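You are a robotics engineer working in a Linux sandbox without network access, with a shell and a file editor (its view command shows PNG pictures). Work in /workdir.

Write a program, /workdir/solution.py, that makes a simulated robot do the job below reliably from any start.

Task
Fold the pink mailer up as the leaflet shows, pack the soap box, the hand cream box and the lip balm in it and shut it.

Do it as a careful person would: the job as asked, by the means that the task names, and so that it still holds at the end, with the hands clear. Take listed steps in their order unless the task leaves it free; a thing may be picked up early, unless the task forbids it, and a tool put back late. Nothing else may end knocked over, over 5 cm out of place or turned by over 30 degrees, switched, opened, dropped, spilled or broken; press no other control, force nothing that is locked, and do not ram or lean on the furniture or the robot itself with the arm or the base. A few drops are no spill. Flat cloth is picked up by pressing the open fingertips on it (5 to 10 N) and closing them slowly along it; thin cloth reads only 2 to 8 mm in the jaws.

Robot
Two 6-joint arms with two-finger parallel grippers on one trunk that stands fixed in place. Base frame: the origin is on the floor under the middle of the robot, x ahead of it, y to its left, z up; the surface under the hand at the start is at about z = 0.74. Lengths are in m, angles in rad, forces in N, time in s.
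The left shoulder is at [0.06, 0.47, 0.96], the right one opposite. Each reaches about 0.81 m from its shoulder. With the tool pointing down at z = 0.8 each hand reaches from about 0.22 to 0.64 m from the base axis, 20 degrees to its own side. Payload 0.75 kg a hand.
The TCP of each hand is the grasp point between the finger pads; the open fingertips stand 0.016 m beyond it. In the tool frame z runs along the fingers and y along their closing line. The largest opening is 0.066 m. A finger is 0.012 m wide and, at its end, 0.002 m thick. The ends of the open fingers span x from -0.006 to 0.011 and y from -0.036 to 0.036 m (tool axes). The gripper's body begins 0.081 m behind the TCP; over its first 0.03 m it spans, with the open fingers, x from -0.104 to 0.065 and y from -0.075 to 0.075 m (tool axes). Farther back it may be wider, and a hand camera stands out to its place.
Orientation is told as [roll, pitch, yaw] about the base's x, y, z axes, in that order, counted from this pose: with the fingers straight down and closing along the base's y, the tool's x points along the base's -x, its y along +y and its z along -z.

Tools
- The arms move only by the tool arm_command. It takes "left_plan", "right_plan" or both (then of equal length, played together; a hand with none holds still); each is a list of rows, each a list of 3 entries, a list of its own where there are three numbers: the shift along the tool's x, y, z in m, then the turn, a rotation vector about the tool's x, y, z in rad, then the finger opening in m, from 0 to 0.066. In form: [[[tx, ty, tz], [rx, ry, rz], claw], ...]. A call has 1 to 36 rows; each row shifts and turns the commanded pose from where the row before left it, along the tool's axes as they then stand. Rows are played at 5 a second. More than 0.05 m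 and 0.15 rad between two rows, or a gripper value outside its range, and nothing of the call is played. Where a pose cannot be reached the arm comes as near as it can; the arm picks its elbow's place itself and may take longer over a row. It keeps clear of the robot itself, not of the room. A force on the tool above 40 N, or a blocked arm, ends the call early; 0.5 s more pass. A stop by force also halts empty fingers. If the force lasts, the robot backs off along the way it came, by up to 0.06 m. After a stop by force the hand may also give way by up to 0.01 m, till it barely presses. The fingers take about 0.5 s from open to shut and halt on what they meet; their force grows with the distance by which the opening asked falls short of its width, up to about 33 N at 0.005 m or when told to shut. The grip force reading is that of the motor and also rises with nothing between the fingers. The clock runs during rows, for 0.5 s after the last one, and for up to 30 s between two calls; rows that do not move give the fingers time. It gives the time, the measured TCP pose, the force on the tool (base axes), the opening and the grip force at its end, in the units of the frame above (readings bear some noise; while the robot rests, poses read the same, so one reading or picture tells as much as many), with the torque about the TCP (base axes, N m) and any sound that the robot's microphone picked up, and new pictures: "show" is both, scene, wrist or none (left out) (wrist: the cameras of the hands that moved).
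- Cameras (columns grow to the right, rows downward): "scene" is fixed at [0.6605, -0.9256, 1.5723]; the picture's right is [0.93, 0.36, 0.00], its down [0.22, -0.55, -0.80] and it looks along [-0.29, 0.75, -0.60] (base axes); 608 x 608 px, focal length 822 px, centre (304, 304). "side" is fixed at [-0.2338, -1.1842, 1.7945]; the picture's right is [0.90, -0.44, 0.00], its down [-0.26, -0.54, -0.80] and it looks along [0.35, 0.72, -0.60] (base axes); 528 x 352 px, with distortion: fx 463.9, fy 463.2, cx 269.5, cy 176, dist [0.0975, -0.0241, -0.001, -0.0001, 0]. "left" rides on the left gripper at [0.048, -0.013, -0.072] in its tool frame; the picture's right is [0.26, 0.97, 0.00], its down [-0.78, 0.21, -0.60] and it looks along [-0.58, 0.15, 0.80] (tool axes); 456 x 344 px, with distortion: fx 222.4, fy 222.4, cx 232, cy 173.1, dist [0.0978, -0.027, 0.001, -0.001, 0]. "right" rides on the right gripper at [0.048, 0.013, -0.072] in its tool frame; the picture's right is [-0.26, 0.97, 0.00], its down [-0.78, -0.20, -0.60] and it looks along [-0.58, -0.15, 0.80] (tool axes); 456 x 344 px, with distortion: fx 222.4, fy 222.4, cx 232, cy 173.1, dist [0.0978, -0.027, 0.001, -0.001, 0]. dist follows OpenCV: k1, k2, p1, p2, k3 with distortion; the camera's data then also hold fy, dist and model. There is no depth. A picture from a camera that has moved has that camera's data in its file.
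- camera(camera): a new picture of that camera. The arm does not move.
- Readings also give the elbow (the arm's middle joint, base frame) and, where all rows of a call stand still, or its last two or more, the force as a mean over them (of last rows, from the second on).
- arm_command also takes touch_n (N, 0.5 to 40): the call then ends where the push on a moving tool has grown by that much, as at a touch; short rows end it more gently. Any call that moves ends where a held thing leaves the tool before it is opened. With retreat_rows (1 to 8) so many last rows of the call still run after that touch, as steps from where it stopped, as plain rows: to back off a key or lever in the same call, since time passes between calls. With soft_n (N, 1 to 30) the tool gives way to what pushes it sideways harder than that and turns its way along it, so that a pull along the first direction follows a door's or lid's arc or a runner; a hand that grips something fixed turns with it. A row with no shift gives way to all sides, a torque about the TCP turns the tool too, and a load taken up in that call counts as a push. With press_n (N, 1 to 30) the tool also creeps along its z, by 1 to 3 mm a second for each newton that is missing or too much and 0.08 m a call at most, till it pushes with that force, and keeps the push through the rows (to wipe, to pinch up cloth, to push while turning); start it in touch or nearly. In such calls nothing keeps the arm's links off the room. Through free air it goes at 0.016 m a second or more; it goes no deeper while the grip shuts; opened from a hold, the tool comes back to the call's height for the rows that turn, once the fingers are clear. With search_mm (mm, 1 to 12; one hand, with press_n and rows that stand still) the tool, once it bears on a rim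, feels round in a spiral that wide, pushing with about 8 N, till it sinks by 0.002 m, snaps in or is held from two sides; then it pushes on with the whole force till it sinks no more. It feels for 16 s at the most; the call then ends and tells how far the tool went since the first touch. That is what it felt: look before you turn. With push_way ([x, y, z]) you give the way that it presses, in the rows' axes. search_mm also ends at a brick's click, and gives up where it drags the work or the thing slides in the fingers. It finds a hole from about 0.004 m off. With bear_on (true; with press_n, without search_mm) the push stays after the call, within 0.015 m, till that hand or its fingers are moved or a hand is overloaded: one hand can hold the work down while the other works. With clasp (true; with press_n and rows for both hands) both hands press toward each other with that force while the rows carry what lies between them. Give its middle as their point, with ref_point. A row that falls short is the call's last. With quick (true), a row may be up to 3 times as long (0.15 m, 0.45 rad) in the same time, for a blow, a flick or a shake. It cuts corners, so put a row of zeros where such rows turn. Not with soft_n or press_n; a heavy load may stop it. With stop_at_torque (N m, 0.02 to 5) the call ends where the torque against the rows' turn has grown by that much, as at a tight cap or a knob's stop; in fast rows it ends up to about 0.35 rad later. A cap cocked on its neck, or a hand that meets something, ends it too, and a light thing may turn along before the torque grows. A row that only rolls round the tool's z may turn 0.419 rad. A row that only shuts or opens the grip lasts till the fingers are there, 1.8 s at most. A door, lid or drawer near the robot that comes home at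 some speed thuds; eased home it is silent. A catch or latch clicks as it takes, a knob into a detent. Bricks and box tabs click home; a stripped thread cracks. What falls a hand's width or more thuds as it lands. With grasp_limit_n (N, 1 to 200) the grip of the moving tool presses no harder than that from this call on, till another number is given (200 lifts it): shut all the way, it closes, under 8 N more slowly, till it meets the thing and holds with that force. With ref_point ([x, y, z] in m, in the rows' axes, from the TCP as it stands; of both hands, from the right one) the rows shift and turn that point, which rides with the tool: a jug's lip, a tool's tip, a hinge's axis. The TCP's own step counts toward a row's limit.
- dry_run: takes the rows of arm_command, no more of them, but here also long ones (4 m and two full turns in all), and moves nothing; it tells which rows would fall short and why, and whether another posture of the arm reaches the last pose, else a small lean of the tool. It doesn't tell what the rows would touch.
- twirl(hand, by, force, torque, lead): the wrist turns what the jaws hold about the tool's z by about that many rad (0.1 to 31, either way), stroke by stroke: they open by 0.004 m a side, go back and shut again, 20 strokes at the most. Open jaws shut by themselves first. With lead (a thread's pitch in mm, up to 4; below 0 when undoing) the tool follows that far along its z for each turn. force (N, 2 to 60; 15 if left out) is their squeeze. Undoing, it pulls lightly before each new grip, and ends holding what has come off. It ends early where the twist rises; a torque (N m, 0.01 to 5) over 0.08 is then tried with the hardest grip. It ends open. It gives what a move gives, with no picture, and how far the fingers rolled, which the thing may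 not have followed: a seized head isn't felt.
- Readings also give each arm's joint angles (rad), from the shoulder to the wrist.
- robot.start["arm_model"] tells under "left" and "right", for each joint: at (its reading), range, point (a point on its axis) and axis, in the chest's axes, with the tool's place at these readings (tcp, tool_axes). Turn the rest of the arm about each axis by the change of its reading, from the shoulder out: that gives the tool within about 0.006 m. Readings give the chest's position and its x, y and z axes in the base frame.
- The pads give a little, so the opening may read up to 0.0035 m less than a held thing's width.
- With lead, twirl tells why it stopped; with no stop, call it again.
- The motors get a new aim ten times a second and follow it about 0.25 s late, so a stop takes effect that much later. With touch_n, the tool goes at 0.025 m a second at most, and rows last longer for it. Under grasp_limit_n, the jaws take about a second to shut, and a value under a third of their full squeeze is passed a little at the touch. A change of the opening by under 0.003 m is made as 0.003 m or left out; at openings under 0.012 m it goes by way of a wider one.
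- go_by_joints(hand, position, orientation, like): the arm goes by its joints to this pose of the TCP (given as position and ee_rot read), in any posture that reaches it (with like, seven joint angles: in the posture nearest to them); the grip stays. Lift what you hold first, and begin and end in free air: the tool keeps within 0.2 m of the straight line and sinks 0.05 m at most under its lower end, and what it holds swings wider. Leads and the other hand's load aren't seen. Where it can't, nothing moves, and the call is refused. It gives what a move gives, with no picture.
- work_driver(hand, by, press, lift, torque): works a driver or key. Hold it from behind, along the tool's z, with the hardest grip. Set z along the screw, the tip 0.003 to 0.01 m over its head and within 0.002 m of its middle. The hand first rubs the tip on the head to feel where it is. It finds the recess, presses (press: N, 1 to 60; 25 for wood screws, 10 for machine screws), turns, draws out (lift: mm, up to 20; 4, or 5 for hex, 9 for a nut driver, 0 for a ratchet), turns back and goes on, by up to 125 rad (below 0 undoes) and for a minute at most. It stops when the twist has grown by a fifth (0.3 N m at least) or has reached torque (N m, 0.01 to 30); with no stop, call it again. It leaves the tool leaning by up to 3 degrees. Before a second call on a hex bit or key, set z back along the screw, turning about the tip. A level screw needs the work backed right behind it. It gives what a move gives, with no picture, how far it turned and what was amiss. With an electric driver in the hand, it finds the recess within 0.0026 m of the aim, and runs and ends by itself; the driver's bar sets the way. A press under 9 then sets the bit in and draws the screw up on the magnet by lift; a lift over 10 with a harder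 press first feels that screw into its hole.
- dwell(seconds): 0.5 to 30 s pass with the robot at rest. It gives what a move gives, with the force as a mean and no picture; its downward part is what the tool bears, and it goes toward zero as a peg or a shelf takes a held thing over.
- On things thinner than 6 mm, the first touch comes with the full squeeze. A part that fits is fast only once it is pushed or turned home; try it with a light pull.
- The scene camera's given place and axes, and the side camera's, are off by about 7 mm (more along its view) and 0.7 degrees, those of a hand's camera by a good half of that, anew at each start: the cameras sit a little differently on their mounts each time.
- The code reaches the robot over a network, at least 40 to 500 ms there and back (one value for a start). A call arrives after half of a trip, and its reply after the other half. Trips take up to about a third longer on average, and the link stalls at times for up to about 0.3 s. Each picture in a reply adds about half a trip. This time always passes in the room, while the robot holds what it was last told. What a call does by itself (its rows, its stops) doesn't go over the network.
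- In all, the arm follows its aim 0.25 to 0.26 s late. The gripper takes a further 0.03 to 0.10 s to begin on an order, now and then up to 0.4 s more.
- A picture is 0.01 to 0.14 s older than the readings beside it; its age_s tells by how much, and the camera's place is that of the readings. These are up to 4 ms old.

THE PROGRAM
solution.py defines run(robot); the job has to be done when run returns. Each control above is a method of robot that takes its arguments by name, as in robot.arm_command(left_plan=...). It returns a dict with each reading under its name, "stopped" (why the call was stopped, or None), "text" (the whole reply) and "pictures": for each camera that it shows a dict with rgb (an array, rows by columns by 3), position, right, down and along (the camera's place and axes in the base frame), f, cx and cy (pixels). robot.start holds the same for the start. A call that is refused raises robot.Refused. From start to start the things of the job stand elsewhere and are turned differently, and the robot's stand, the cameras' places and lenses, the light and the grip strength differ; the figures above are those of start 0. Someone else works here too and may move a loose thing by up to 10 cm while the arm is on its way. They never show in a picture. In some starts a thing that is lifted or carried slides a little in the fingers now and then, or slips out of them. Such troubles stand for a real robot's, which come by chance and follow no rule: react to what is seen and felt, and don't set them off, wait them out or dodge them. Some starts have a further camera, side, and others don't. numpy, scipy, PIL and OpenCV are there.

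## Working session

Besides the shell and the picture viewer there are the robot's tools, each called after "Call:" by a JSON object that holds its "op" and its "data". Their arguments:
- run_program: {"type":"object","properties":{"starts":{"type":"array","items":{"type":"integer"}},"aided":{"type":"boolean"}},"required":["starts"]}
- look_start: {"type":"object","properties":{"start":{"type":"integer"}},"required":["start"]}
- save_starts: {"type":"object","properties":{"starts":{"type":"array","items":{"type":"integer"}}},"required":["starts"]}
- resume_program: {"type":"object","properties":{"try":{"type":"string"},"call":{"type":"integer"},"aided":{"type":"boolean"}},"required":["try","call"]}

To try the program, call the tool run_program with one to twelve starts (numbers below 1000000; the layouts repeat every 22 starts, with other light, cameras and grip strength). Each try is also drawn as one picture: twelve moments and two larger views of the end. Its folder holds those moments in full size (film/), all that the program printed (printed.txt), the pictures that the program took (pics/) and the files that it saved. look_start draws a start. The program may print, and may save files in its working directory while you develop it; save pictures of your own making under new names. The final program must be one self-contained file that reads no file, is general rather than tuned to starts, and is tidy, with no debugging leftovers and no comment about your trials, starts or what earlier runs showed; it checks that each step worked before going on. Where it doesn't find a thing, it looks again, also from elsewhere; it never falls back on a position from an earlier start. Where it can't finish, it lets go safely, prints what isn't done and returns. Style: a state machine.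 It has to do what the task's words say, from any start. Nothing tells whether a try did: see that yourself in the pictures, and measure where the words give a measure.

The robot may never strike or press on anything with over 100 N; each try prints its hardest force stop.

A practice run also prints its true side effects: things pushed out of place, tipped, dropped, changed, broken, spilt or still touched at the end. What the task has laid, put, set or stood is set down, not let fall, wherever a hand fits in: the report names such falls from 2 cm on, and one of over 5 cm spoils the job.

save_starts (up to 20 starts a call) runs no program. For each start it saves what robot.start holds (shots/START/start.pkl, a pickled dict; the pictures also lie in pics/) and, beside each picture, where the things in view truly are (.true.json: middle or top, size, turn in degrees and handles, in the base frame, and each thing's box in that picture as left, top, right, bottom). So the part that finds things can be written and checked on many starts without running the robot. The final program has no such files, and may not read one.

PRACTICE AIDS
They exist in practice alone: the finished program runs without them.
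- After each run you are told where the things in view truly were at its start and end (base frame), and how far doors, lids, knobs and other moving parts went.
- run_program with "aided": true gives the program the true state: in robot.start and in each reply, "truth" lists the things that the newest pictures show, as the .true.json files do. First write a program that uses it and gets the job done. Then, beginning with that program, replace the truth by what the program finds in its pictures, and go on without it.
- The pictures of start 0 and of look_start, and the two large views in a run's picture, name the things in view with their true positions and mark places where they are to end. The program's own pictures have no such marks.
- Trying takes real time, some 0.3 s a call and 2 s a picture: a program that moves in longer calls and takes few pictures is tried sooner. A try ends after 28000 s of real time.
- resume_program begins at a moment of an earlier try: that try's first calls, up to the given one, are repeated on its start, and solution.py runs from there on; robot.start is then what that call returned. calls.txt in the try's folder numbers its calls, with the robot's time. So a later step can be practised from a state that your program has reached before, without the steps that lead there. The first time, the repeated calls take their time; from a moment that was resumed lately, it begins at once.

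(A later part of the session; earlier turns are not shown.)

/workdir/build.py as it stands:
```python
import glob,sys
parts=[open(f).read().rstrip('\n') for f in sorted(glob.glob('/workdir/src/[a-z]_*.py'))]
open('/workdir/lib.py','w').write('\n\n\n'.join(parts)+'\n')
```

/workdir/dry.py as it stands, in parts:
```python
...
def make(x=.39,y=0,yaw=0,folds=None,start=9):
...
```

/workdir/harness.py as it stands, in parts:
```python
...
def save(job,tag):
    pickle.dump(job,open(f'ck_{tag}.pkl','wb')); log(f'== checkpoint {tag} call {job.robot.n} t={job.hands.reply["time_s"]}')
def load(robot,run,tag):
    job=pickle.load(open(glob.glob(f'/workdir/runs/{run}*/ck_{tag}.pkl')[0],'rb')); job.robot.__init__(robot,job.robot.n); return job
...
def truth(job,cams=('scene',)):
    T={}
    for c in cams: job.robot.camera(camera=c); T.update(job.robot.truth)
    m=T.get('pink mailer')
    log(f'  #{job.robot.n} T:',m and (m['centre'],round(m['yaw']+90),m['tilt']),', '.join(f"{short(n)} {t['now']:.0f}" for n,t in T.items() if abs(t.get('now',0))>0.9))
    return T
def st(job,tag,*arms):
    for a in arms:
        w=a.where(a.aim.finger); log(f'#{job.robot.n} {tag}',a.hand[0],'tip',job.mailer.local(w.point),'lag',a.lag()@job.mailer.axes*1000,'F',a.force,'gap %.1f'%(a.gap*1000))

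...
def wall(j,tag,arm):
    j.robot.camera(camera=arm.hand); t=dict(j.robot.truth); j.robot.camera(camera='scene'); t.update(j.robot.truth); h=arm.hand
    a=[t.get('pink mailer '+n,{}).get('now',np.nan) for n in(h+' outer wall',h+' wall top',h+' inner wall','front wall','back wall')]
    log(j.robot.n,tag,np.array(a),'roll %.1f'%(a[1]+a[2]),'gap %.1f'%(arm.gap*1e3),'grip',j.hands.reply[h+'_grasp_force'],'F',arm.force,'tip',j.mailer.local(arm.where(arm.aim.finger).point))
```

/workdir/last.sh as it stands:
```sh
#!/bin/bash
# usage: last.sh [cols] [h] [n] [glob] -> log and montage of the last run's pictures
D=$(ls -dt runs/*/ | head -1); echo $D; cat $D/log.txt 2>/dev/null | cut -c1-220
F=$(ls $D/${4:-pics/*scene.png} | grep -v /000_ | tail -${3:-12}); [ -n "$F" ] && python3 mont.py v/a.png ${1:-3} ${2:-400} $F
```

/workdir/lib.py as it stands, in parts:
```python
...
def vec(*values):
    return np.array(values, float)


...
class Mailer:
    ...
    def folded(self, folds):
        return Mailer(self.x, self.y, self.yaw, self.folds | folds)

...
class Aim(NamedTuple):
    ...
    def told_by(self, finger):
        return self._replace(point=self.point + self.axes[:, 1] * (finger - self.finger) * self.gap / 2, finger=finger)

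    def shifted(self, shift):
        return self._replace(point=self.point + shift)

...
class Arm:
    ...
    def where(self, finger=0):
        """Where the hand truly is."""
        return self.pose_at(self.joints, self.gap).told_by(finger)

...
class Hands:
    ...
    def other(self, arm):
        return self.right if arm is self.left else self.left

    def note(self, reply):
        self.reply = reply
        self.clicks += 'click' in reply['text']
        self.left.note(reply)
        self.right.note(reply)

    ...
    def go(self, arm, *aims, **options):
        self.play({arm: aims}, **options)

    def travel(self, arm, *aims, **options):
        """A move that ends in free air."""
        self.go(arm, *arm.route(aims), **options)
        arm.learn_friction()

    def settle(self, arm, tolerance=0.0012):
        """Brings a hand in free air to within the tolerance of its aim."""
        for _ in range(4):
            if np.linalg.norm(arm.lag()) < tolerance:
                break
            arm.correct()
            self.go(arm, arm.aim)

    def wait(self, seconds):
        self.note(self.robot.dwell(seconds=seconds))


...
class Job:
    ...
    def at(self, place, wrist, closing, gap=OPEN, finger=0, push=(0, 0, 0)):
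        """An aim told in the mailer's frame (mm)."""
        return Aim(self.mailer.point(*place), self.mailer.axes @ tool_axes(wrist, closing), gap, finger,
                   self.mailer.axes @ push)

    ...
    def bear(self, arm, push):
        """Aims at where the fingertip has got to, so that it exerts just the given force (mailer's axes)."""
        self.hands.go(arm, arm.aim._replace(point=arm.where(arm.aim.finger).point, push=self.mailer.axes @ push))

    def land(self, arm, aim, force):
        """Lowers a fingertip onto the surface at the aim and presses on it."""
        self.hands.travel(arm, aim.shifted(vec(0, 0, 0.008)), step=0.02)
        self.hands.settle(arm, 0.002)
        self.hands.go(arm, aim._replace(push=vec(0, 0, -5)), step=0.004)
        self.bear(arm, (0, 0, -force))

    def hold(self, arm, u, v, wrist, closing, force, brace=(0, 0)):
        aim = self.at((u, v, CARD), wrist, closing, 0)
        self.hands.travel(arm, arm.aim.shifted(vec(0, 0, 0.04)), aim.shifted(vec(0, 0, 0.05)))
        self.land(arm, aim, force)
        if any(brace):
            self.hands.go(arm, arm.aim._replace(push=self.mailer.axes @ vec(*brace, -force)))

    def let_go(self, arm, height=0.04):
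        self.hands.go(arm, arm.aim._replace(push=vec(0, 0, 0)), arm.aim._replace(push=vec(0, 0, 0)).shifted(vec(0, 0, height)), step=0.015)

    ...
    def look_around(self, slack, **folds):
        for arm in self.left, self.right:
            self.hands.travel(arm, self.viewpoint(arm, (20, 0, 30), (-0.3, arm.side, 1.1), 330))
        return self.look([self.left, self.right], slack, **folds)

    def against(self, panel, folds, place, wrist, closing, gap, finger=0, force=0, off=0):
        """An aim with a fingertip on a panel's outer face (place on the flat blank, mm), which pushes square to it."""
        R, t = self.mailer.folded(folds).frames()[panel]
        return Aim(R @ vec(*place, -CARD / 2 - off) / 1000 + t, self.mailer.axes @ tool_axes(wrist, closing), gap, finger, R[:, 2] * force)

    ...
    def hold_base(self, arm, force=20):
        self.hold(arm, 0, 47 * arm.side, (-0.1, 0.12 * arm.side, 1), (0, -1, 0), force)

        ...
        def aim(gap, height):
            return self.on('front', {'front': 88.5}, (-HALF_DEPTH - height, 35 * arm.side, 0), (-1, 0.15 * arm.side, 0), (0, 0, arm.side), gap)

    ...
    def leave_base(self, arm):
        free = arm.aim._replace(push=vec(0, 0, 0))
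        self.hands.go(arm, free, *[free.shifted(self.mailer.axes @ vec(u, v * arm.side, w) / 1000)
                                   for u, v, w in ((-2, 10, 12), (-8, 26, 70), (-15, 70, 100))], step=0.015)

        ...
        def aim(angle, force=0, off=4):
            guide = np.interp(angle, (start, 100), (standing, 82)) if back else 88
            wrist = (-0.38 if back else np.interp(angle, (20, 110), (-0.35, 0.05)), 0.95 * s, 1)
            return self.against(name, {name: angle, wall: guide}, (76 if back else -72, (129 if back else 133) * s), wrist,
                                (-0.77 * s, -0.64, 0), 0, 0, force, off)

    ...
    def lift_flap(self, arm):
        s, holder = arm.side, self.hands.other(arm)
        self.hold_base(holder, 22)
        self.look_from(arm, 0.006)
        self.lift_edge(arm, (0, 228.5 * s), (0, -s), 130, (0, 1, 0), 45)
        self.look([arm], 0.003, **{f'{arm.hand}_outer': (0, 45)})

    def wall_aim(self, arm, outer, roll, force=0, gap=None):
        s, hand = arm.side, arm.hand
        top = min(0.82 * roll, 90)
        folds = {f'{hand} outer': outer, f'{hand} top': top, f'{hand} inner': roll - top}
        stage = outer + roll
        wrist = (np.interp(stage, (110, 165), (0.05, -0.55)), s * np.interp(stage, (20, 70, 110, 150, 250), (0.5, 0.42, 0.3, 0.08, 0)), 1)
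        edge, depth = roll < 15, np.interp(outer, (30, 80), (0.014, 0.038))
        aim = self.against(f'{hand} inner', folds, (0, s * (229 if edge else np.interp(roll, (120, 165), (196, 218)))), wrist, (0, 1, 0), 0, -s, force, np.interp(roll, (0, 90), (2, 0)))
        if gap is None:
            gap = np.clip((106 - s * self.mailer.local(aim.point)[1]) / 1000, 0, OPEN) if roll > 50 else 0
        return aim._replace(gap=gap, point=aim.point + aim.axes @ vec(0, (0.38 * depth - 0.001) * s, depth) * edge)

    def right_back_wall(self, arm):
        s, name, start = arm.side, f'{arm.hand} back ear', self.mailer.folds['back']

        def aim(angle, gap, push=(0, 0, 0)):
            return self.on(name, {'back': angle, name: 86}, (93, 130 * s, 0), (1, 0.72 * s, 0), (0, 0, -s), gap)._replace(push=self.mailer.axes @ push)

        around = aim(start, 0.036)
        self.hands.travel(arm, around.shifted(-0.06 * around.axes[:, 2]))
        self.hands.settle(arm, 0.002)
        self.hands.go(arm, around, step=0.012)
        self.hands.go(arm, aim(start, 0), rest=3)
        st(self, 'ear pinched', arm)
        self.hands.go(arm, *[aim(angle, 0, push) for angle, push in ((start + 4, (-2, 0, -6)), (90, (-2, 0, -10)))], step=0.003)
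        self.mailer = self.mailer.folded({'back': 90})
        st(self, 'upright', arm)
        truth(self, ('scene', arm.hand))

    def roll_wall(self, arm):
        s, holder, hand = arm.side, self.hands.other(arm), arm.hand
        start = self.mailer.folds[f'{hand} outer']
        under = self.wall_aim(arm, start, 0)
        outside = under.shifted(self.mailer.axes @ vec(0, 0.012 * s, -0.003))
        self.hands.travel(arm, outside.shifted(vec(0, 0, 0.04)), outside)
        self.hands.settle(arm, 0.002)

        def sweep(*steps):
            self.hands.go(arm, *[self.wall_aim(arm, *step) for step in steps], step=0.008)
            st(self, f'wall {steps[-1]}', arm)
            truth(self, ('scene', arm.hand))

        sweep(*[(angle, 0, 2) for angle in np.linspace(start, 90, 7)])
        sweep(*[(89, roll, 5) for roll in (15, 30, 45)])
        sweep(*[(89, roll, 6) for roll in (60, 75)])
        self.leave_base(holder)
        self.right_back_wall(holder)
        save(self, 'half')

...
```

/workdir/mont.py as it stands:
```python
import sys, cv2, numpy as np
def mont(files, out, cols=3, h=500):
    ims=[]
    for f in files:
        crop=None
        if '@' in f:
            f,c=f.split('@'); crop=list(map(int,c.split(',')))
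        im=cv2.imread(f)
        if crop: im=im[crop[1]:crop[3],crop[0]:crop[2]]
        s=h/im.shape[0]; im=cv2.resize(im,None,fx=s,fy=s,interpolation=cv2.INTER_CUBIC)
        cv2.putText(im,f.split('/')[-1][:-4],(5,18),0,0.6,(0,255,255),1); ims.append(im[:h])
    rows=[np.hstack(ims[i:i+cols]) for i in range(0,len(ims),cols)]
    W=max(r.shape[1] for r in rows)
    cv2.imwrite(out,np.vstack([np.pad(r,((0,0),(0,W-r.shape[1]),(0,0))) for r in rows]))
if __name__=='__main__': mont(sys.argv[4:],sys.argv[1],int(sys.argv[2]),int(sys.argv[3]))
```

```bash
cd /workdir && ./last.sh 2 450 2 | cut -c1-170 | tail -22
```

```text
runs/052_start9/
298 shut [ 90.   69.4 110.6  88.3  91.4] roll 180.0 gap 8.6 grip 16.1 F [ 2.  -1.8  1.1] tip [ 1.9 93.4 25.9]
301 w 17 [ 90.   69.8 110.2  88.3  91.4] roll 180.0 gap 8.9 grip 18.0 F [ 3.4 -2.  21.3] tip [ 1.6 93.7 21.6]
304 w 13 [ 90.   70.3 109.8  88.3  91.4] roll 180.1 gap 8.9 grip 17.7 F [ 1.2 -1.2 22.1] tip [ 1.  94.3 15.6]
307 w 9 [ 89.9  70.6 109.5  88.3  91.4] roll 180.1 gap 9.2 grip 17.6 F [-1.3 -0.1 21.9] tip [ 0.4 94.2  9.9]
310 w 5 [ 89.9  70.7 109.4  88.3  91.3] roll 180.1 gap 8.9 grip 17.3 F [-1.3  1.  21.8] tip [ 0.7 93.9  7. ]
== checkpoint slid call 310 t=504.6
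314 open [ 89.8  68.8 108.3  88.3  91.4] roll 177.1 gap 12.4 grip 1.5 F [-1.3  0.3  0.5] tip [ 3.8 92.3  8.9]
```

```bash
cd /workdir
cat > solution.py <<'E'
import sys; sys.path.insert(0,'/workdir')
from lib import *
from harness import *
def run(robot):
    j=load(robot,'048','half'); L,R=j.left,j.right; H=j.hands
    def a(w,gap,f=0,side=4,v=99): return j.at((-3,v,w),(-.55,0,1),(0,1,0),gap,1,(0,-side,-f))
    H.go(L,a(68,.034,6,0,104),a(62,.03,7,2,101),step=.003); wall(j,'a',L)
    H.go(L,a(58,.023,9),step=.003); wall(j,'b',L)
    H.go(L,a(54,.022,11),step=.003); wall(j,'c',L)
    H.go(L,a(50,.022,10),step=.003); wall(j,'d',L)
    H.wait(12); wall(j,'waited',L); save(j,'lead')
    H.go(L,a(38,.023,6),a(25,.025,4,3),a(13,.027,3,2),step=.005); wall(j,'low',L)
    H.go(L,a(13,.012,0,0,100).told_by(0)._replace(gap=0),rest=2); wall(j,'shut',L)
    H.go(L,L.aim.shifted(vec(0,0,-.008))._replace(push=vec(0,0,-19)),step=.002); wall(j,'slid',L)
    save(j,'slid')
    H.go(L,L.where()._replace(gap=0)); H.go(L,L.aim._replace(gap=.016),rest=5); wall(j,'open',L)
E
```

```text
(no output)
```

Call:
{"op": "resume_program", "data": {"try": "048_start9", "call": 294, "aided": true}}

```text
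start 9: the program crashed; ended at 514 s after 16 calls; force stops 1, the hardest at 41 N; side effects: giveaway right back ear is still touched; giveaway left roll is still touched; giveaway left inner is still touched; picture: runs/053_start9/film.png
truly, at the start (base frame, m): pink mailer middle [0.342, 0.004, 0.741], turned -90.0 degrees; soap box middle [0.456, -0.199, 0.748], turned -177.0 degrees; pink mailer inside top [0.346, 0.005, 0.743], turned -90.0 degrees; hand cream box middle [0.344, -0.295, 0.748], turned 63.0 degrees; lip balm middle [0.6, 0.242, 0.748], turned 17.0 degrees; caddy handle middle [0.375, -0.405, 0.812], turned -180.0 degrees; pink mailer left outer wall middle [0.342, 0.134, 0.741], turned to -0.0 degrees (shut 90.0, open 0.0); pink mailer left wall top middle [0.341, 0.169, 0.741], turned to 0.0 degrees (shut 90.0, open 0.0); pink mailer left front ear middle [0.255, 0.124, 0.741], turned to -0.0 degrees (shut 90.0, open 0.0); pink mailer left inner wall middle [0.341, 0.204, 0.741], turned to 0.0 degrees (shut 90.0, open 0.0); pink mailer left back ear middle [0.428, 0.125, 0.741], turned to 0.0 degrees (shut 90.0, open 0.0); pink mailer right inner wall middle [0.344, -0.195, 0.741], turned to 0.0 degrees (shut 90.0, open 0.0); pink mailer right wall top middle [0.343, -0.16, 0.741], turned to 0.0 degrees (shut 90.0, open 0.0); pink mailer front wall middle [0.255, 0.004, 0.741], turned to 0.0 degrees (shut 90.0, open 0.0); pink mailer right back ear middle [0.43, -0.115, 0.741], turned to 0.0 degrees (shut 90.0, open 0.0); pink mailer back wall middle [0.431, 0.005, 0.741], turned to -0.0 degrees (shut 90.0, open 0.0)
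truly, at the end (base frame, m): pink mailer middle [0.403, 0.0, 0.741], turned -91.0 degrees; soap box middle [0.484, -0.204, 0.748], turned 176.0 degrees; hand cream box middle [0.344, -0.295, 0.748], turned 63.0 degrees; lip balm middle [0.6, 0.242, 0.748], turned 17.0 degrees; pink mailer left wall top middle [0.405, 0.095, 0.806], turned to 72.0 degrees (shut 90.0, open 0.0); pink mailer right back ear middle [0.431, -0.097, 0.771], turned to 87.2 degrees (shut 90.0, open 0.0); pink mailer left inner wall middle [0.404, 0.061, 0.804], turned to 23.8 degrees (shut 90.0, open 0.0); pink mailer right front ear middle [0.368, -0.095, 0.772], turned to 87.8 degrees (shut 90.0, open 0.0); pink mailer left outer wall middle [0.405, 0.098, 0.773], turned to 89.5 degrees (shut 90.0, open 0.0); pink mailer left front ear middle [0.373, 0.095, 0.772], turned to 89.5 degrees (shut 90.0, open 0.0); pink mailer right outer wall middle [0.4, -0.13, 0.742], turned to 0.0 degrees (shut 90.0, open 0.0); pink mailer left lid wing middle [0.46, 0.108, 0.86], turned to 9.1 degrees (shut 90.0, open 0.0); pink mailer right lid wing middle [0.458, -0.112, 0.86], turned to 1.1 degrees (shut 90.0, open 0.0); pink mailer right wall top middle [0.399, -0.165, 0.742], turned to 0.3 degrees (shut 90.0, open 0.0); pink mailer back wall middle [0.459, -0.002, 0.773], turned to 91.5 degrees (shut 90.0, open 0.0); pink mailer front wall middle [0.345, 0.001, 0.773], turned to 88.3 degrees (shut 90.0, open 0.0)
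truly, parts that move: pink mailer left outer wall turns from 90 (shut) to 0 (open) degrees: -0 at the start, -0 to 89.6 on the way, 89.5 at the end; pink mailer left wall top turns from 90 (shut) to 0 (open) degrees: 0 at the start, 0 to 76.7 on the way, 72 at the end; pink mailer left front ear turns from 90 (shut) to 0 (open) degrees: -0 at the start, -0 to 89.5 on the way, 89.5 at the end; pink mailer left inner wall turns from 90 (shut) to 0 (open) degrees: 0 at the start, 0 to 23.8 on the way, 23.8 at the end; pink mailer left back ear turns from 90 (shut) to 0 (open) degrees: 0 at the start, 0 to 0 on the way, 0 at the end; pink mailer right inner wall turns from 90 (shut) to 0 (open) degrees: 0 at the start, 0 to 0 on the way, 0 at the end; pink mailer right wall top turns from 90 (shut) to 0 (open) degrees: 0 at the start, 0 to 0.3 on the way, 0.3 at the end; pink mailer front wall turns from 90 (shut) to 0 (open) degrees: 0 at the start, 0 to 88.3 on the way, 88.3 at the end
Traceback (most recent call last):
  File "solution.py", line 12, in run
    H.go(L,a(38,.023,6),a(25,.025,4,3),a(13,.027,3,2),step=.005); wall(j,'low',L)
    ~~~~^^^^^^^^^^^^^^^^^^^^^^^^^^^^^^^^^^^^^^^^^^^^^^^^^^^^^^^^
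  File "/workdir/lib.py", line 590, in go
    self.play({arm: aims}, **options)
    ~~~~~~~~~^^^^^^^^^^^^^^^^^^^^^^^^
  File "/workdir/lib.py", line 584, in play
    raise Blocked(trouble)
lib.Blocked: stopped in row 3 (left hand): the force on the tool passed its limit at 41 N (the readings are from after the stop); the commanded pose is now the measured one
```

```bash
cd /workdir && ./last.sh 2 450 2 | cut -c1-170 | tail -22
```

```text
runs/053_start9/
297 a [88.3 76.7 17.7 88.3 91.6] roll 94.4 gap 31.3 grip 5.0 F [-7.2  8.6 17.8] tip [-5.4 97.6 68. ]
300 b [88.7 76.4 17.6 88.3 91.6] roll 94.0 gap 25.7 grip 5.2 F [-7.2  8.6 27.1] tip [-4.3 95.9 68.2]
303 c [88.9 75.9 17.8 88.3 91.6] roll 93.7 gap 25.1 grip 6.6 F [-7.4 12.1 33.5] tip [-4.  95.4 68.5]
306 d [89.  75.5 17.8 88.3 91.6] roll 93.3 gap 24.8 grip 6.5 F [-11.9  13.8  34.4] tip [-3.6 95.  68.5]
309 waited [89.6 72.9 19.9 88.3 91.6] roll 92.8 gap 24.8 grip 6.0 F [-9.8 12.7 32.8] tip [-3.4 93.9 68.6]
== checkpoint lead call 309 t=512.6
  #310 STOP stopped in row 3 (left hand): the force on the tool passed its limit at 41 N (the readings [-0.1, -2.6, 1.7] [1.3, 0.0, 0.4]
```

```bash
cd /workdir && cat > solution.py <<'E'
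import sys; sys.path.insert(0,'/workdir')
from lib import *
from harness import *
def run(robot):
    j=load(robot,'048','half'); L,R=j.left,j.right; H=j.hands
    def a(w,gap,f=0,side=3,v=100): return j.at((-3,v,w),(-.55,0,1),(0,1,0),gap,1,(0,-side,-f))
    H.go(L,a(74,.048,6,0,115),a(57,.044,7,-2,114),step=.003); wall(j,'a',L)
    H.go(L,a(57,.034,8,0,105),a(57,.025,10),step=.002); wall(j,'b',L)
    H.go(L,a(54,.021,12),step=.003); wall(j,'c',L)
    H.go(L,a(50,.021,11),step=.003); wall(j,'d',L)
    H.wait(12); wall(j,'waited',L); save(j,'lead')
    H.go(L,a(38,.023,6),a(25,.025,4,3),a(13,.027,3,2),step=.005); wall(j,'low',L)
    H.go(L,a(13,.012,0,0,100).told_by(0)._replace(gap=0),rest=2); wall(j,'shut',L)
    H.go(L,L.aim.shifted(vec(0,0,-.008))._replace(push=vec(0,0,-19)),step=.002); wall(j,'slid',L)
    save(j,'slid')
    H.go(L,L.where()._replace(gap=0)); H.go(L,L.aim._replace(gap=.016),rest=5); wall(j,'open',L)
E
```

```text
(no output)
```

Call:
{"op": "resume_program", "data": {"try": "048_start9", "call": 294, "aided": true}}

```text
start 9: the program ran to its end; ended at 531 s after 30 calls; force stops 0; side effects: giveaway right back ear is still touched; giveaway front is still touched; picture: runs/054_start9/film.png
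truly, at the start (base frame, m): pink mailer middle [0.342, 0.004, 0.741], turned -90.0 degrees; soap box middle [0.456, -0.199, 0.748], turned -177.0 degrees; pink mailer inside top [0.346, 0.005, 0.743], turned -90.0 degrees; hand cream box middle [0.344, -0.295, 0.748], turned 63.0 degrees; lip balm middle [0.6, 0.242, 0.748], turned 17.0 degrees; caddy handle middle [0.375, -0.405, 0.812], turned -180.0 degrees; pink mailer left outer wall middle [0.342, 0.134, 0.741], turned to -0.0 degrees (shut 90.0, open 0.0); pink mailer left wall top middle [0.341, 0.169, 0.741], turned to 0.0 degrees (shut 90.0, open 0.0); pink mailer left front ear middle [0.255, 0.124, 0.741], turned to -0.0 degrees (shut 90.0, open 0.0); pink mailer left inner wall middle [0.341, 0.204, 0.741], turned to 0.0 degrees (shut 90.0, open 0.0); pink mailer left back ear middle [0.428, 0.125, 0.741], turned to 0.0 degrees (shut 90.0, open 0.0); pink mailer right inner wall middle [0.344, -0.195, 0.741], turned to 0.0 degrees (shut 90.0, open 0.0); pink mailer right wall top middle [0.343, -0.16, 0.741], turned to 0.0 degrees (shut 90.0, open 0.0); pink mailer front wall middle [0.255, 0.004, 0.741], turned to 0.0 degrees (shut 90.0, open 0.0); pink mailer right back ear middle [0.43, -0.115, 0.741], turned to 0.0 degrees (shut 90.0, open 0.0); pink mailer back wall middle [0.431, 0.005, 0.741], turned to -0.0 degrees (shut 90.0, open 0.0)
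truly, at the end (base frame, m): pink mailer middle [0.403, 0.0, 0.742], turned -91.0 degrees; soap box middle [0.488, -0.205, 0.748], turned 177.0 degrees; hand cream box middle [0.344, -0.295, 0.748], turned 63.0 degrees; lip balm middle [0.6, 0.242, 0.748], turned 17.0 degrees; pink mailer left outer wall middle [0.404, 0.099, 0.773], turned to 89.6 degrees (shut 90.0, open 0.0); pink mailer left inner wall middle [0.404, 0.092, 0.775], turned to 98.0 degrees (shut 90.0, open 0.0); pink mailer left front ear middle [0.371, 0.096, 0.773], turned to 89.5 degrees (shut 90.0, open 0.0); pink mailer right back ear middle [0.433, -0.096, 0.771], turned to 87.1 degrees (shut 90.0, open 0.0); pink mailer left wall top middle [0.404, 0.095, 0.805], turned to 81.3 degrees (shut 90.0, open 0.0); pink mailer right front ear middle [0.369, -0.095, 0.773], turned to 87.8 degrees (shut 90.0, open 0.0); pink mailer right outer wall middle [0.402, -0.13, 0.742], turned to 0.1 degrees (shut 90.0, open 0.0); pink mailer right lid wing middle [0.46, -0.111, 0.86], turned to 1.1 degrees (shut 90.0, open 0.0); pink mailer right wall top middle [0.401, -0.165, 0.742], turned to 0.3 degrees (shut 90.0, open 0.0); pink mailer back wall middle [0.459, 0.0, 0.773], turned to 91.1 degrees (shut 90.0, open 0.0); pink mailer front wall middle [0.345, 0.001, 0.773], turned to 87.9 degrees (shut 90.0, open 0.0); pink mailer right inner wall middle [0.401, -0.199, 0.742], turned to -0.0 degrees (shut 90.0, open 0.0)
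truly, parts that move: pink mailer left outer wall turns from 90 (shut) to 0 (open) degrees: -0 at the start, -0 to 90.4 on the way, 89.6 at the end; pink mailer left wall top turns from 90 (shut) to 0 (open) degrees: 0 at the start, 0 to 99.3 on the way, 81.3 at the end; pink mailer left front ear turns from 90 (shut) to 0 (open) degrees: -0 at the start, -0 to 90 on the way, 89.5 at the end; pink mailer left inner wall turns from 90 (shut) to 0 (open) degrees: 0 at the start, 0 to 109.9 on the way, 98 at the end; pink mailer left back ear turns from 90 (shut) to 0 (open) degrees: 0 at the start, 0 to 0 on the way, 0 at the end; pink mailer right inner wall turns from 90 (shut) to 0 (open) degrees: 0 at the start, 0 to 0 on the way, -0 at the end; pink mailer right wall top turns from 90 (shut) to 0 (open) degrees: 0 at the start, 0 to 0.3 on the way, 0.3 at the end; pink mailer front wall turns from 90 (shut) to 0 (open) degrees: 0 at the start, 0 to 88.3 on the way, 87.9 at the end
```

```bash
cd /workdir && ./last.sh 2 450 2 | cut -c1-170 | tail -22
```

```text
runs/054_start9/
297 a [86.3 81.6 48.   nan 91.3] roll 129.6 gap 43.5 grip 0.8 F [-1.2 -1.   5.6] tip [ -6.9 113.4  52.7]
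  #298 STOP stopped in row 8 (left hand): the held thing left the tool; the commanded pose is now the  [0.0, 1.2, 0.2] [0.2, -1.2, 0.8]
301 b [89.7 97.3 46.5 88.3  nan] roll 143.8 gap 24.3 grip 2.6 F [1.8 0.  2.9] tip [-9.5 98.4 46.4]
  #302 STOP stopped in row 1 (left hand): the held thing left the tool; the commanded pose is now the  [-0.7, -0.6, 1.5] [-0.7, -0.8, -0.1]
305 c [90.2 99.  57.7 88.3  nan] roll 156.7 gap 22.4 grip 1.0 F [ 2.2 -1.9  2.8] tip [-12.6 100.6  40.5]
308 d [90.1 99.  59.8 88.3 91.1] roll 158.8 gap 20.5 grip 1.5 F [-1.1  0.7  3.7] tip [-13.4  97.6  37.2]
311 waited [90.2 99.  60.1 88.3 91.1] roll 159.1 gap 20.5 grip 1.6 F [-0.2  0.7  3.5] tip [-13.3  97.6  37.3]
== checkpoint lead call 311 t=519.7
314 low [89.1 93.6 68.9 85.9 91.1] roll 162.5 gap 27.5 grip 4.3 F [-2.9  4.1  4.4] tip [-4.8 95.3 13.4]
317 shut [ 90.   70.8 109.3  85.9  91.1] roll 180.1 gap 8.9 grip 9.9 F [-0.9 -1.5  1.9] tip [-3.9 91.9 14.4]
  #318 ! heard: click, click
320 slid [89.7 81.1 99.2 86.2 91.1] roll 180.3 gap 8.9 grip 18.9 F [ 0.3 -0.5 25. ] tip [-3.1 92.5  7.9]
== checkpoint slid call 320 t=526.7
324 open [89.6 81.3 98.  87.9 91.1] roll 179.3 gap 15.7 grip 0.0 F [-0.9  0.4 -0.1] tip [-2.5 91.5  7.9]
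```

```bash
cd /workdir
cat > solution.py <<'E'
import sys; sys.path.insert(0,'/workdir')
from lib import *
from harness import *
def run(robot):
    j=load(robot,'054','slid'); L,R=j.left,j.right; H=j.hands
    H.go(L,L.where()._replace(gap=0)); H.go(L,L.aim._replace(gap=.02),rest=2)
    H.go(L,L.aim.shifted(vec(0,0,.075))); wall(j,'left',L)
    H.go(R,R.aim._replace(push=vec(0,0,0)),R.aim._replace(push=vec(0,0,0),gap=.03),rest=2)
    H.go(R,R.aim.shifted(-.07*R.aim.axes[:,2])); wall(j,'R off',R); truth(j,('scene','left'))
    j.mailer=j.mailer.folded({'left outer':90,'left top':85,'left inner':95,'left front ear':90,'left back ear':90,'front':88,'back':88})
    j.look_around(.01,back=(75,95)); save(j,'locked')
    j.hold(L,0,94,(-.45,.2,1),(0,1,0),5) if 0 else None
    a=j.at((0,93.5,66),(-.5,.15,1),(0,1,0),0)
    H.travel(L,a.shifted(vec(0,0,.06))); j.land(L,a,15); st(j,'on top',L); wall(j,'15',L)
    j.bear(L,(0,0,-28)); wall(j,'28',L)
    j.let_go(L); wall(j,'off',L)
E
```

```text
(no output)
```

Call:
{"op": "resume_program", "data": {"try": "054_start9", "call": 320, "aided": true}}

```text
start 9: the program ran to its end; ended at 559 s after 29 calls; force stops 0; side effects: none; picture: runs/055_start9/film.png
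truly, at the start (base frame, m): pink mailer middle [0.342, 0.004, 0.741], turned -90.0 degrees; soap box middle [0.456, -0.199, 0.748], turned -177.0 degrees; pink mailer inside top [0.346, 0.005, 0.743], turned -90.0 degrees; hand cream box middle [0.344, -0.295, 0.748], turned 63.0 degrees; lip balm middle [0.6, 0.242, 0.748], turned 17.0 degrees; caddy handle middle [0.375, -0.405, 0.812], turned -180.0 degrees; pink mailer left outer wall middle [0.342, 0.134, 0.741], turned to -0.0 degrees (shut 90.0, open 0.0); pink mailer left wall top middle [0.341, 0.169, 0.741], turned to 0.0 degrees (shut 90.0, open 0.0); pink mailer left front ear middle [0.255, 0.124, 0.741], turned to -0.0 degrees (shut 90.0, open 0.0); pink mailer left inner wall middle [0.341, 0.204, 0.741], turned to 0.0 degrees (shut 90.0, open 0.0); pink mailer left back ear middle [0.428, 0.125, 0.741], turned to 0.0 degrees (shut 90.0, open 0.0); pink mailer right inner wall middle [0.344, -0.195, 0.741], turned to 0.0 degrees (shut 90.0, open 0.0); pink mailer right wall top middle [0.343, -0.16, 0.741], turned to 0.0 degrees (shut 90.0, open 0.0); pink mailer front wall middle [0.255, 0.004, 0.741], turned to 0.0 degrees (shut 90.0, open 0.0); pink mailer right back ear middle [0.43, -0.115, 0.741], turned to 0.0 degrees (shut 90.0, open 0.0); pink mailer back wall middle [0.431, 0.005, 0.741], turned to -0.0 degrees (shut 90.0, open 0.0)
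truly, at the end (base frame, m): pink mailer middle [0.413, 0.007, 0.742], turned -93.0 degrees; soap box middle [0.488, -0.205, 0.748], turned 177.0 degrees; pink mailer inside top [0.417, 0.007, 0.743], turned -93.0 degrees; hand cream box middle [0.344, -0.295, 0.748], turned 63.0 degrees; lip balm middle [0.6, 0.242, 0.748], turned 17.0 degrees; pink mailer left wall top middle [0.419, 0.102, 0.804], turned to 95.0 degrees (shut 90.0, open 0.0); pink mailer left lid wing middle [0.475, 0.114, 0.86], turned to 8.8 degrees (shut 90.0, open 0.0); pink mailer left outer wall middle [0.419, 0.106, 0.773], turned to 89.6 degrees (shut 90.0, open 0.0); pink mailer left inner wall middle [0.419, 0.099, 0.773], turned to 85.4 degrees (shut 90.0, open 0.0); pink mailer left front ear middle [0.387, 0.104, 0.773], turned to 89.5 degrees (shut 90.0, open 0.0); pink mailer lid middle [0.472, 0.004, 0.859], turned to -4.5 degrees (shut 90.0, open 0.0); pink mailer front wall middle [0.356, 0.011, 0.773], turned to 88.0 degrees (shut 90.0, open 0.0); pink mailer tuck flap middle [0.477, 0.004, 0.942], turned to -0.3 degrees (shut 90.0, open 0.0); pink mailer back wall middle [0.469, 0.004, 0.773], turned to 91.0 degrees (shut 90.0, open 0.0); pink mailer right lid wing middle [0.465, -0.106, 0.86], turned to 1.1 degrees (shut 90.0, open 0.0); pink mailer right front ear middle [0.375, -0.086, 0.772], turned to 87.8 degrees (shut 90.0, open 0.0)
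truly, parts that move: pink mailer left outer wall turns from 90 (shut) to 0 (open) degrees: -0 at the start, -0 to 90.4 on the way, 89.6 at the end; pink mailer left wall top turns from 90 (shut) to 0 (open) degrees: 0 at the start, 0 to 99.3 on the way, 95 at the end; pink mailer left front ear turns from 90 (shut) to 0 (open) degrees: -0 at the start, -0 to 90 on the way, 89.5 at the end; pink mailer left inner wall turns from 90 (shut) to 0 (open) degrees: 0 at the start, 0 to 109.9 on the way, 85.4 at the end; pink mailer left back ear turns from 90 (shut) to 0 (open) degrees: 0 at the start, 0 to 90 on the way, 89.5 at the end; pink mailer right inner wall turns from 90 (shut) to 0 (open) degrees: 0 at the start, 0 to 0.2 on the way, 0.2 at the end; pink mailer right wall top turns from 90 (shut) to 0 (open) degrees: 0 at the start, 0 to 0.5 on the way, 0.5 at the end; pink mailer front wall turns from 90 (shut) to 0 (open) degrees: 0 at the start, 0 to 88.3 on the way, 88 at the end
```

```bash
cd /workdir && ./last.sh 2 400 4 'seen_*.jpg' | cut -c1-170 | tail -22
```

```text
runs/055_start9/
325 left [89.6 81.3 98.   nan 91.1] roll 179.3 gap 19.7 grip 0.1 F [ 1.  -1.1 -1. ] tip [-3.  94.8 80. ]
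329 R off [ 0.5  nan  nan 88.  91. ] roll nan gap 30.0 grip 0.0 F [ 1.   2.2 -0.5] tip [ -9.  -96.2 109.4]
  #331 T: ([0.413, 0.008, 0.741], -3, 0) L.top 81, L.front ear 90, L.inner 98, L.outer 90, R.lid wing 1, L.lid wing 9, R.front ear 88, R.back ear 81, front 88, lid -4, ba
  #337 SEEN 0.410 0.006 -3 share 0.83 n 1190 err -3 -2 -0| front 88/? back 92/? lid -4/-4 L.front ear 90/90 L.back ear 90/90 L.outer 90/90 L.top 85/81 L.inner 95/98 L.win
== checkpoint locked call 337 t=545.1
#341 on top l tip [-0.9 93.5 68.5] lag [-0.5 -2.1  0.6] F [ 4.3 -0.8 14.9] gap 0.0
343 15 [89.5 87.3 92.1 88.  91. ] roll 179.4 gap 0.0 grip 16.6 F [ 4.3 -0.8 14.9] tip [-0.9 93.5 68.5]
346 28 [89.6 95.  85.4 88.  91. ] roll 180.4 gap 0.0 grip 16.3 F [ 2.  -1.7 29.3] tip [-1.3 93.6 68.2]
349 off [89.6 95.  85.4 88.  91. ] roll 180.4 gap 0.0 grip 16.0 F [-0.8 -0.1 -1.4] tip [ -1.9  95.2 105.3]
```

View /workdir/v/a.png

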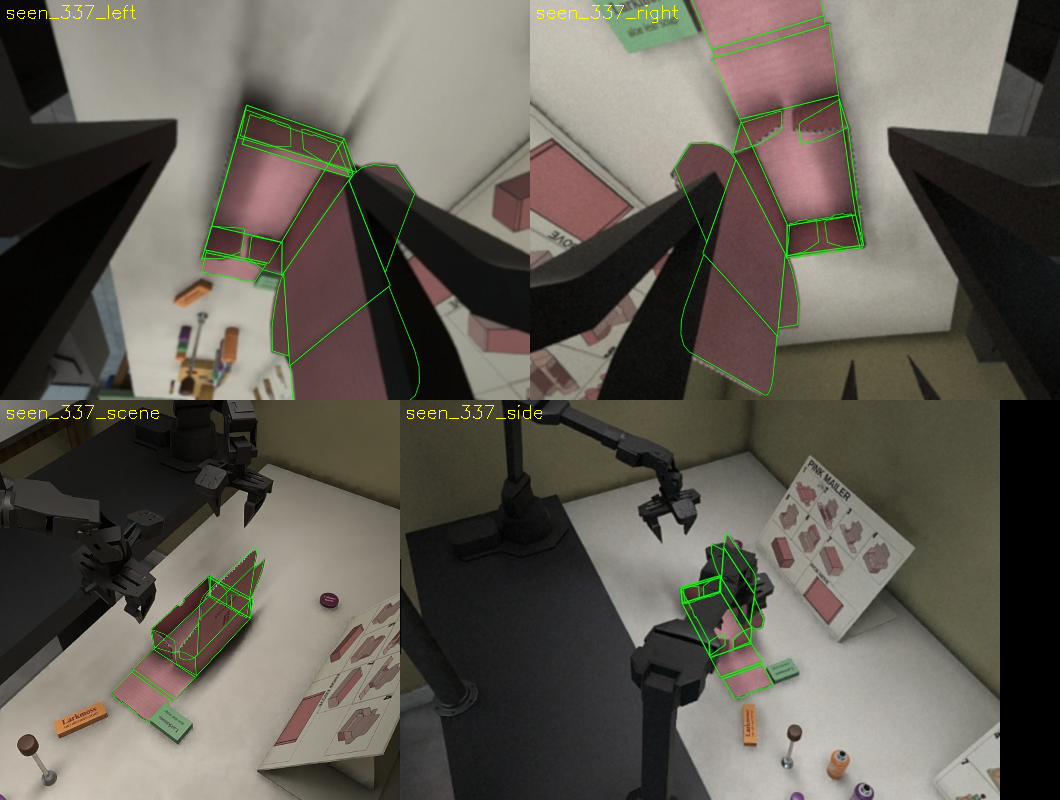

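```bash
cd /workdir
python3 - <<'E'
s=open('src/f_job.py').read()
i=s.index('    def wall_aim(')
k=s.index('    def right_back_wall(')
m=s.index('    def roll_wall(')
new_aim='''    def wall_aim(self, arm, outer, roll, force):
        """The inner fingertip against the side flap, as that is raised and then bent over by the angle roll."""
        s, hand = arm.side, arm.hand
        folds = {f'{hand} outer': outer, f'{hand} top': 0.82 * roll, f'{hand} inner': 0.18 * roll}
        stage = outer + roll
        wrist = (np.interp(stage, (110, 165), (0.05, -0.55)), s * np.interp(stage, (20, 70, 110, 165), (0.5, 0.42, 0.3, 0.03)), 1)
        edge, depth = roll < 15, np.interp(outer, (30, 80), (0.014, 0.038))
        aim = self.against(f'{hand} inner', folds, (0, s * (229 if edge else 196)), wrist, (0, 1, 0),
                           0.048 if roll > 50 else 0, -s, force, np.interp(roll, (0, 90), (2, 0)))
        return aim.shifted(aim.axes @ vec(0, (0.38 * depth - 0.001) * s, depth) * edge)

    def astride(self, arm, outside, height, gap, inward, down):
        """The fingers to both sides of a side wall, told by the outer fingertip."""
        s = arm.side
        return self.at((3, s * outside, height), (-0.55, 0, 1), (0, 1, 0), gap, s, (0, -s * inward, -down))

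'''
tail='''    def withdraw(self, arm, gap, distance):
        """Lets go, and backs out along the fingers."""
        free = arm.where()._replace(gap=arm.aim.gap)
        self.hands.go(arm, free, free._replace(gap=gap), rest=2)
        self.hands.go(arm, arm.aim.shifted(-distance * arm.aim.axes[:, 2]))

    def roll_wall(self, arm):
        s, holder, hand = arm.side, self.hands.other(arm), arm.hand
        start = self.mailer.folds[f'{hand} outer']
        outside = self.wall_aim(arm, start, 0, 0).shifted(self.mailer.axes @ vec(0, 0.012 * s, -0.003))
        self.hands.travel(arm, outside.shifted(vec(0, 0, 0.04)), outside)
        self.hands.settle(arm, 0.002)
        for steps in ([(angle, 0, 2) for angle in np.linspace(start, 90, 7)], [(89, roll, 5) for roll in (15, 30, 45, 60, 75)]):
            self.hands.go(arm, *[self.wall_aim(arm, *step) for step in steps], step=0.008)
            wlog(self, 'raised', arm)
        leaning = self.mailer.folds['back'] < 86
        if leaning:
            self.leave_base(holder)
            self.right_back_wall(holder)
        for steps in (((115, 74, 0.048, 0, 6), (114, 56, 0.044, -2, 6)),
                      ((105, 54, 0.034, 0, 7), (100, 52, 0.024, 3, 8), (100, 44, 0.021, 3, 6))):
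            self.hands.go(arm, *[self.astride(arm, *step) for step in steps], step=0.003)
            wlog(self, 'rolled', arm)
        self.hands.wait(12)
        self.hands.go(arm, self.astride(arm, 100, 28, 0.022, 3, 4), self.astride(arm, 100, 15, 0.023, 2, 3), step=0.005)
        wlog(self, 'low', arm)
        clicks = self.hands.clicks
        shut = self.astride(arm, 100, 15, 0.01, 0, 0).told_by(0)._replace(gap=0)
        self.hands.go(arm, shut, rest=4, grasp_limit_n=19)
        wlog(self, 'shut', arm)
        self.hands.go(arm, shut.shifted(vec(0, 0, -0.01))._replace(push=vec(0, 0, -20)), step=0.002)
        wlog(self, 'slid', arm)
        self.withdraw(arm, 0.02, 0.085)
        self.mailer = self.mailer.folded({f'{hand} {name}': 90 for name in ('outer', 'top', 'inner', 'front ear', 'back ear')} | {'front': 88, 'back': 91})
        self.press_wall(arm, 0, 19)
        wlog(self, 'pressed', arm)
        self.withdraw(arm, 0, 0.06)
        if leaning:
            self.withdraw(holder, 0.03, 0.07)
        else:
            self.leave_base(holder)
        self.look_around(0.01, lid=(-15, 5))
        return self.hands.clicks - clicks

    def press_wall(self, arm, u, force):
        aim = self.at((u, 93.5 * arm.side, 66), (-0.55, 0.15 * arm.side, 1), (0, 1, 0), 0)
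        self.hands.travel(arm, aim.shifted(vec(0, 0, 0.025)))
        self.land(arm, aim, force)
'''
s=s[:i]+new_aim+s[k:m]+tail
s=s.replace("self.hold(arm, 0, 47 * arm.side, (-0.1, 0.12 * arm.side, 1), (0, -1, 0), force)","self.hold(arm, -2, 50 * arm.side, (-0.25, 0.15 * arm.side, 1), (0, -1, 0), force)")
open('src/f_job.py','w').write(s)
s=open('src/d_arm.py').read()
s=s.replace("self.clicks += 'click' in reply['text']","self.clicks += reply['text'].count('click')")
open('src/d_arm.py','w').write(s)
E
python3 build.py; cat > t9.py <<'E'
import dry
from lib import *
j=dry.make(.397,.003,0,{'front':88,'back':70,'lid':-4,'left wing':10,'left back ear':86,'left front ear':87,'right back ear':80,'right front ear':88})
for a in j.left,j.right:
    j.lift_flap(a); j.mailer=j.mailer.folded({a.hand+' outer':15}); j.roll_wall(a); print()
E
python3 t9.py | cut -c1-170
```

```text
land:773 r  [  55.   43.   86.  -11.   36. -119.]  f+tip|base -1, f-tip|base -1, rail|front 5
bear:767 r  [  55.   43.   86.  -11.   36. -119.]  f+tip|base -1, f-tip|base -1, rail|front 5
roll_wall:1078 l  [40. 30. 92. 22. 50. 27.]  f-|L.inner -1, f+|L.inner 5
roll_wall:1078 l  [ 57.  30.  97. -36.  41.  82.]  f-tip|L.inner -1, f-|L.inner 3
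leave_base:986 r  [  51.   22.  102.   -8.   41. -125.]  f+tip|base -1, f-tip|base -1, f+|R.front ear 2, rail|front 5
right_back_wall:1058 r  [ 49.  38.  84. -14.  46.  54.]  f+tip|R.back ear -2, f-tip|R.back ear -2, f+|R.back ear -1, f-|R.back ear -1
right_back_wall:1060 r  [ 57.  36.  99. -55.  35.  97.]  f+tip|R.back ear -1, f-tip|R.back ear -1, f+|R.back ear -1, f-|R.back ear -1
roll_wall:1086 l  [ 58.  35.  96. -40.  40.  86.]  f+|L.front ear 2
roll_wall:1089 l  [ 58.  39.  96. -43.  37.  90.]  f+|L.back ear 0, f+|L.front ear 1
roll_wall:1093 l  [ 57.  38.  97. -43.  36.  91.]  f+|L.front ear -1, f+tip|L.back ear -1, f+tip|L.front ear -1, f-|L.front ear -1, f+|L.back ear 0
roll_wall:1095 l  [ 57.  39.  97. -44.  35.  92.]  f+tip|L.front ear -1, f+tip|L.back ear -1, f+|L.front ear -1, f-|L.front ear -1, f+|L.back ear 0
withdraw:1068 l  [ 57.  39.  97. -44.  35.  92.]  f+tip|L.outer -1, f+tip|L.front ear -1, f+tip|L.back ear -1, f+|L.front ear -1, f-|L.front ear -1
land:773 l  [ 55.  28. 103. -39.  31.  84.]  f+tip|L.top -1, f-tip|L.inner -1, f-tip|L.top -1
bear:767 l  [ 55.  28. 103. -39.  31.  84.]  f+tip|L.top -1, f-tip|L.inner -1, f-tip|L.top -1
withdraw:1068 l  [ 55.  28. 103. -39.  31.  84.]  f+tip|L.top -1, f-tip|L.inner -1, f-tip|L.top -1
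withdraw:1068 r  [ 57.  36.  99. -55.  35.  97.]  f-tip|R.back ear -1, f-|R.back ear -1, f+|R.back ear 2

land:773 l  [  54.   42.   88.  -11.   36. -119.]  f-tip|base -1, f+tip|base -1, rail|L.outer 3, rail|L.top 4, rail|L.inner 5
bear:767 l  [  54.   42.   88.  -11.   36. -119.]  f-tip|base -1, f+tip|base -1, rail|L.outer 3, rail|L.top 4, rail|L.inner 5
roll_wall:1075 r  [ 22.  30. 114.  46.  37. -15.]  rail|caddy -14, wrist|caddy 0
roll_wall:1078 r  [41. 30. 91. 22. 50. 28.]  rail|caddy -2, f+|R.inner -1, f-|R.inner 5, wrist|caddy 7
roll_wall:1078 r  [ 58.  31.  96. -35.  41.  82.]  f+tip|R.inner -1, brk|tuck -1, f+|R.inner 3
roll_wall:1086 r  [ 58.  34.  95. -38.  41.  85.]  rail|hand 10
roll_wall:1086 r  [ 58.  36.  95. -39.  40.  86.]  f-|R.front ear 2, rail|hand 5
roll_wall:1089 r  [ 58.  39.  94. -42.  38.  90.]  f-tip|R.back ear -1, f-|R.back ear 0, f-|R.front ear 2, rail|hand 2
roll_wall:1093 r  [ 58.  39.  96. -43.  37.  90.]  f+|R.front ear -1, f-|R.front ear -1, f-|R.back ear 0, rail|hand 5
roll_wall:1095 r  [ 58.  40.  96. -44.  36.  92.]  f+|R.front ear -1, f-|R.front ear -1, f-|R.back ear 0, rail|front 4, cam|front 6
withdraw:1068 r  [ 58.  40.  96. -44.  36.  92.]  f-tip|R.outer -1, f+|R.front ear -1, f-|R.front ear -1, f-|R.back ear 0, rail|front 4
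withdraw:1069 r  [ 62.  28. 101. -38.  44.  88.]  rail|hand 12
land:773 r  [ 56.  29. 102. -38.  31.  84.]  f-tip|R.top -1, f+tip|R.inner -1, f+tip|R.top -1
bear:767 r  [ 56.  29. 102. -38.  31.  84.]  f-tip|R.top -1, f+tip|R.inner -1, f+tip|R.top -1
withdraw:1068 r  [ 56.  29. 102. -38.  31.  84.]  f-tip|R.top -1, f+tip|R.inner -1, f+tip|R.top -1
leave_base:986 l  [  50.   21.  103.   -8.   41. -125.]  f-tip|base -1, f+tip|base -1, f-|L.inner -1, f-|L.top -0, f-|L.front ear 1
```

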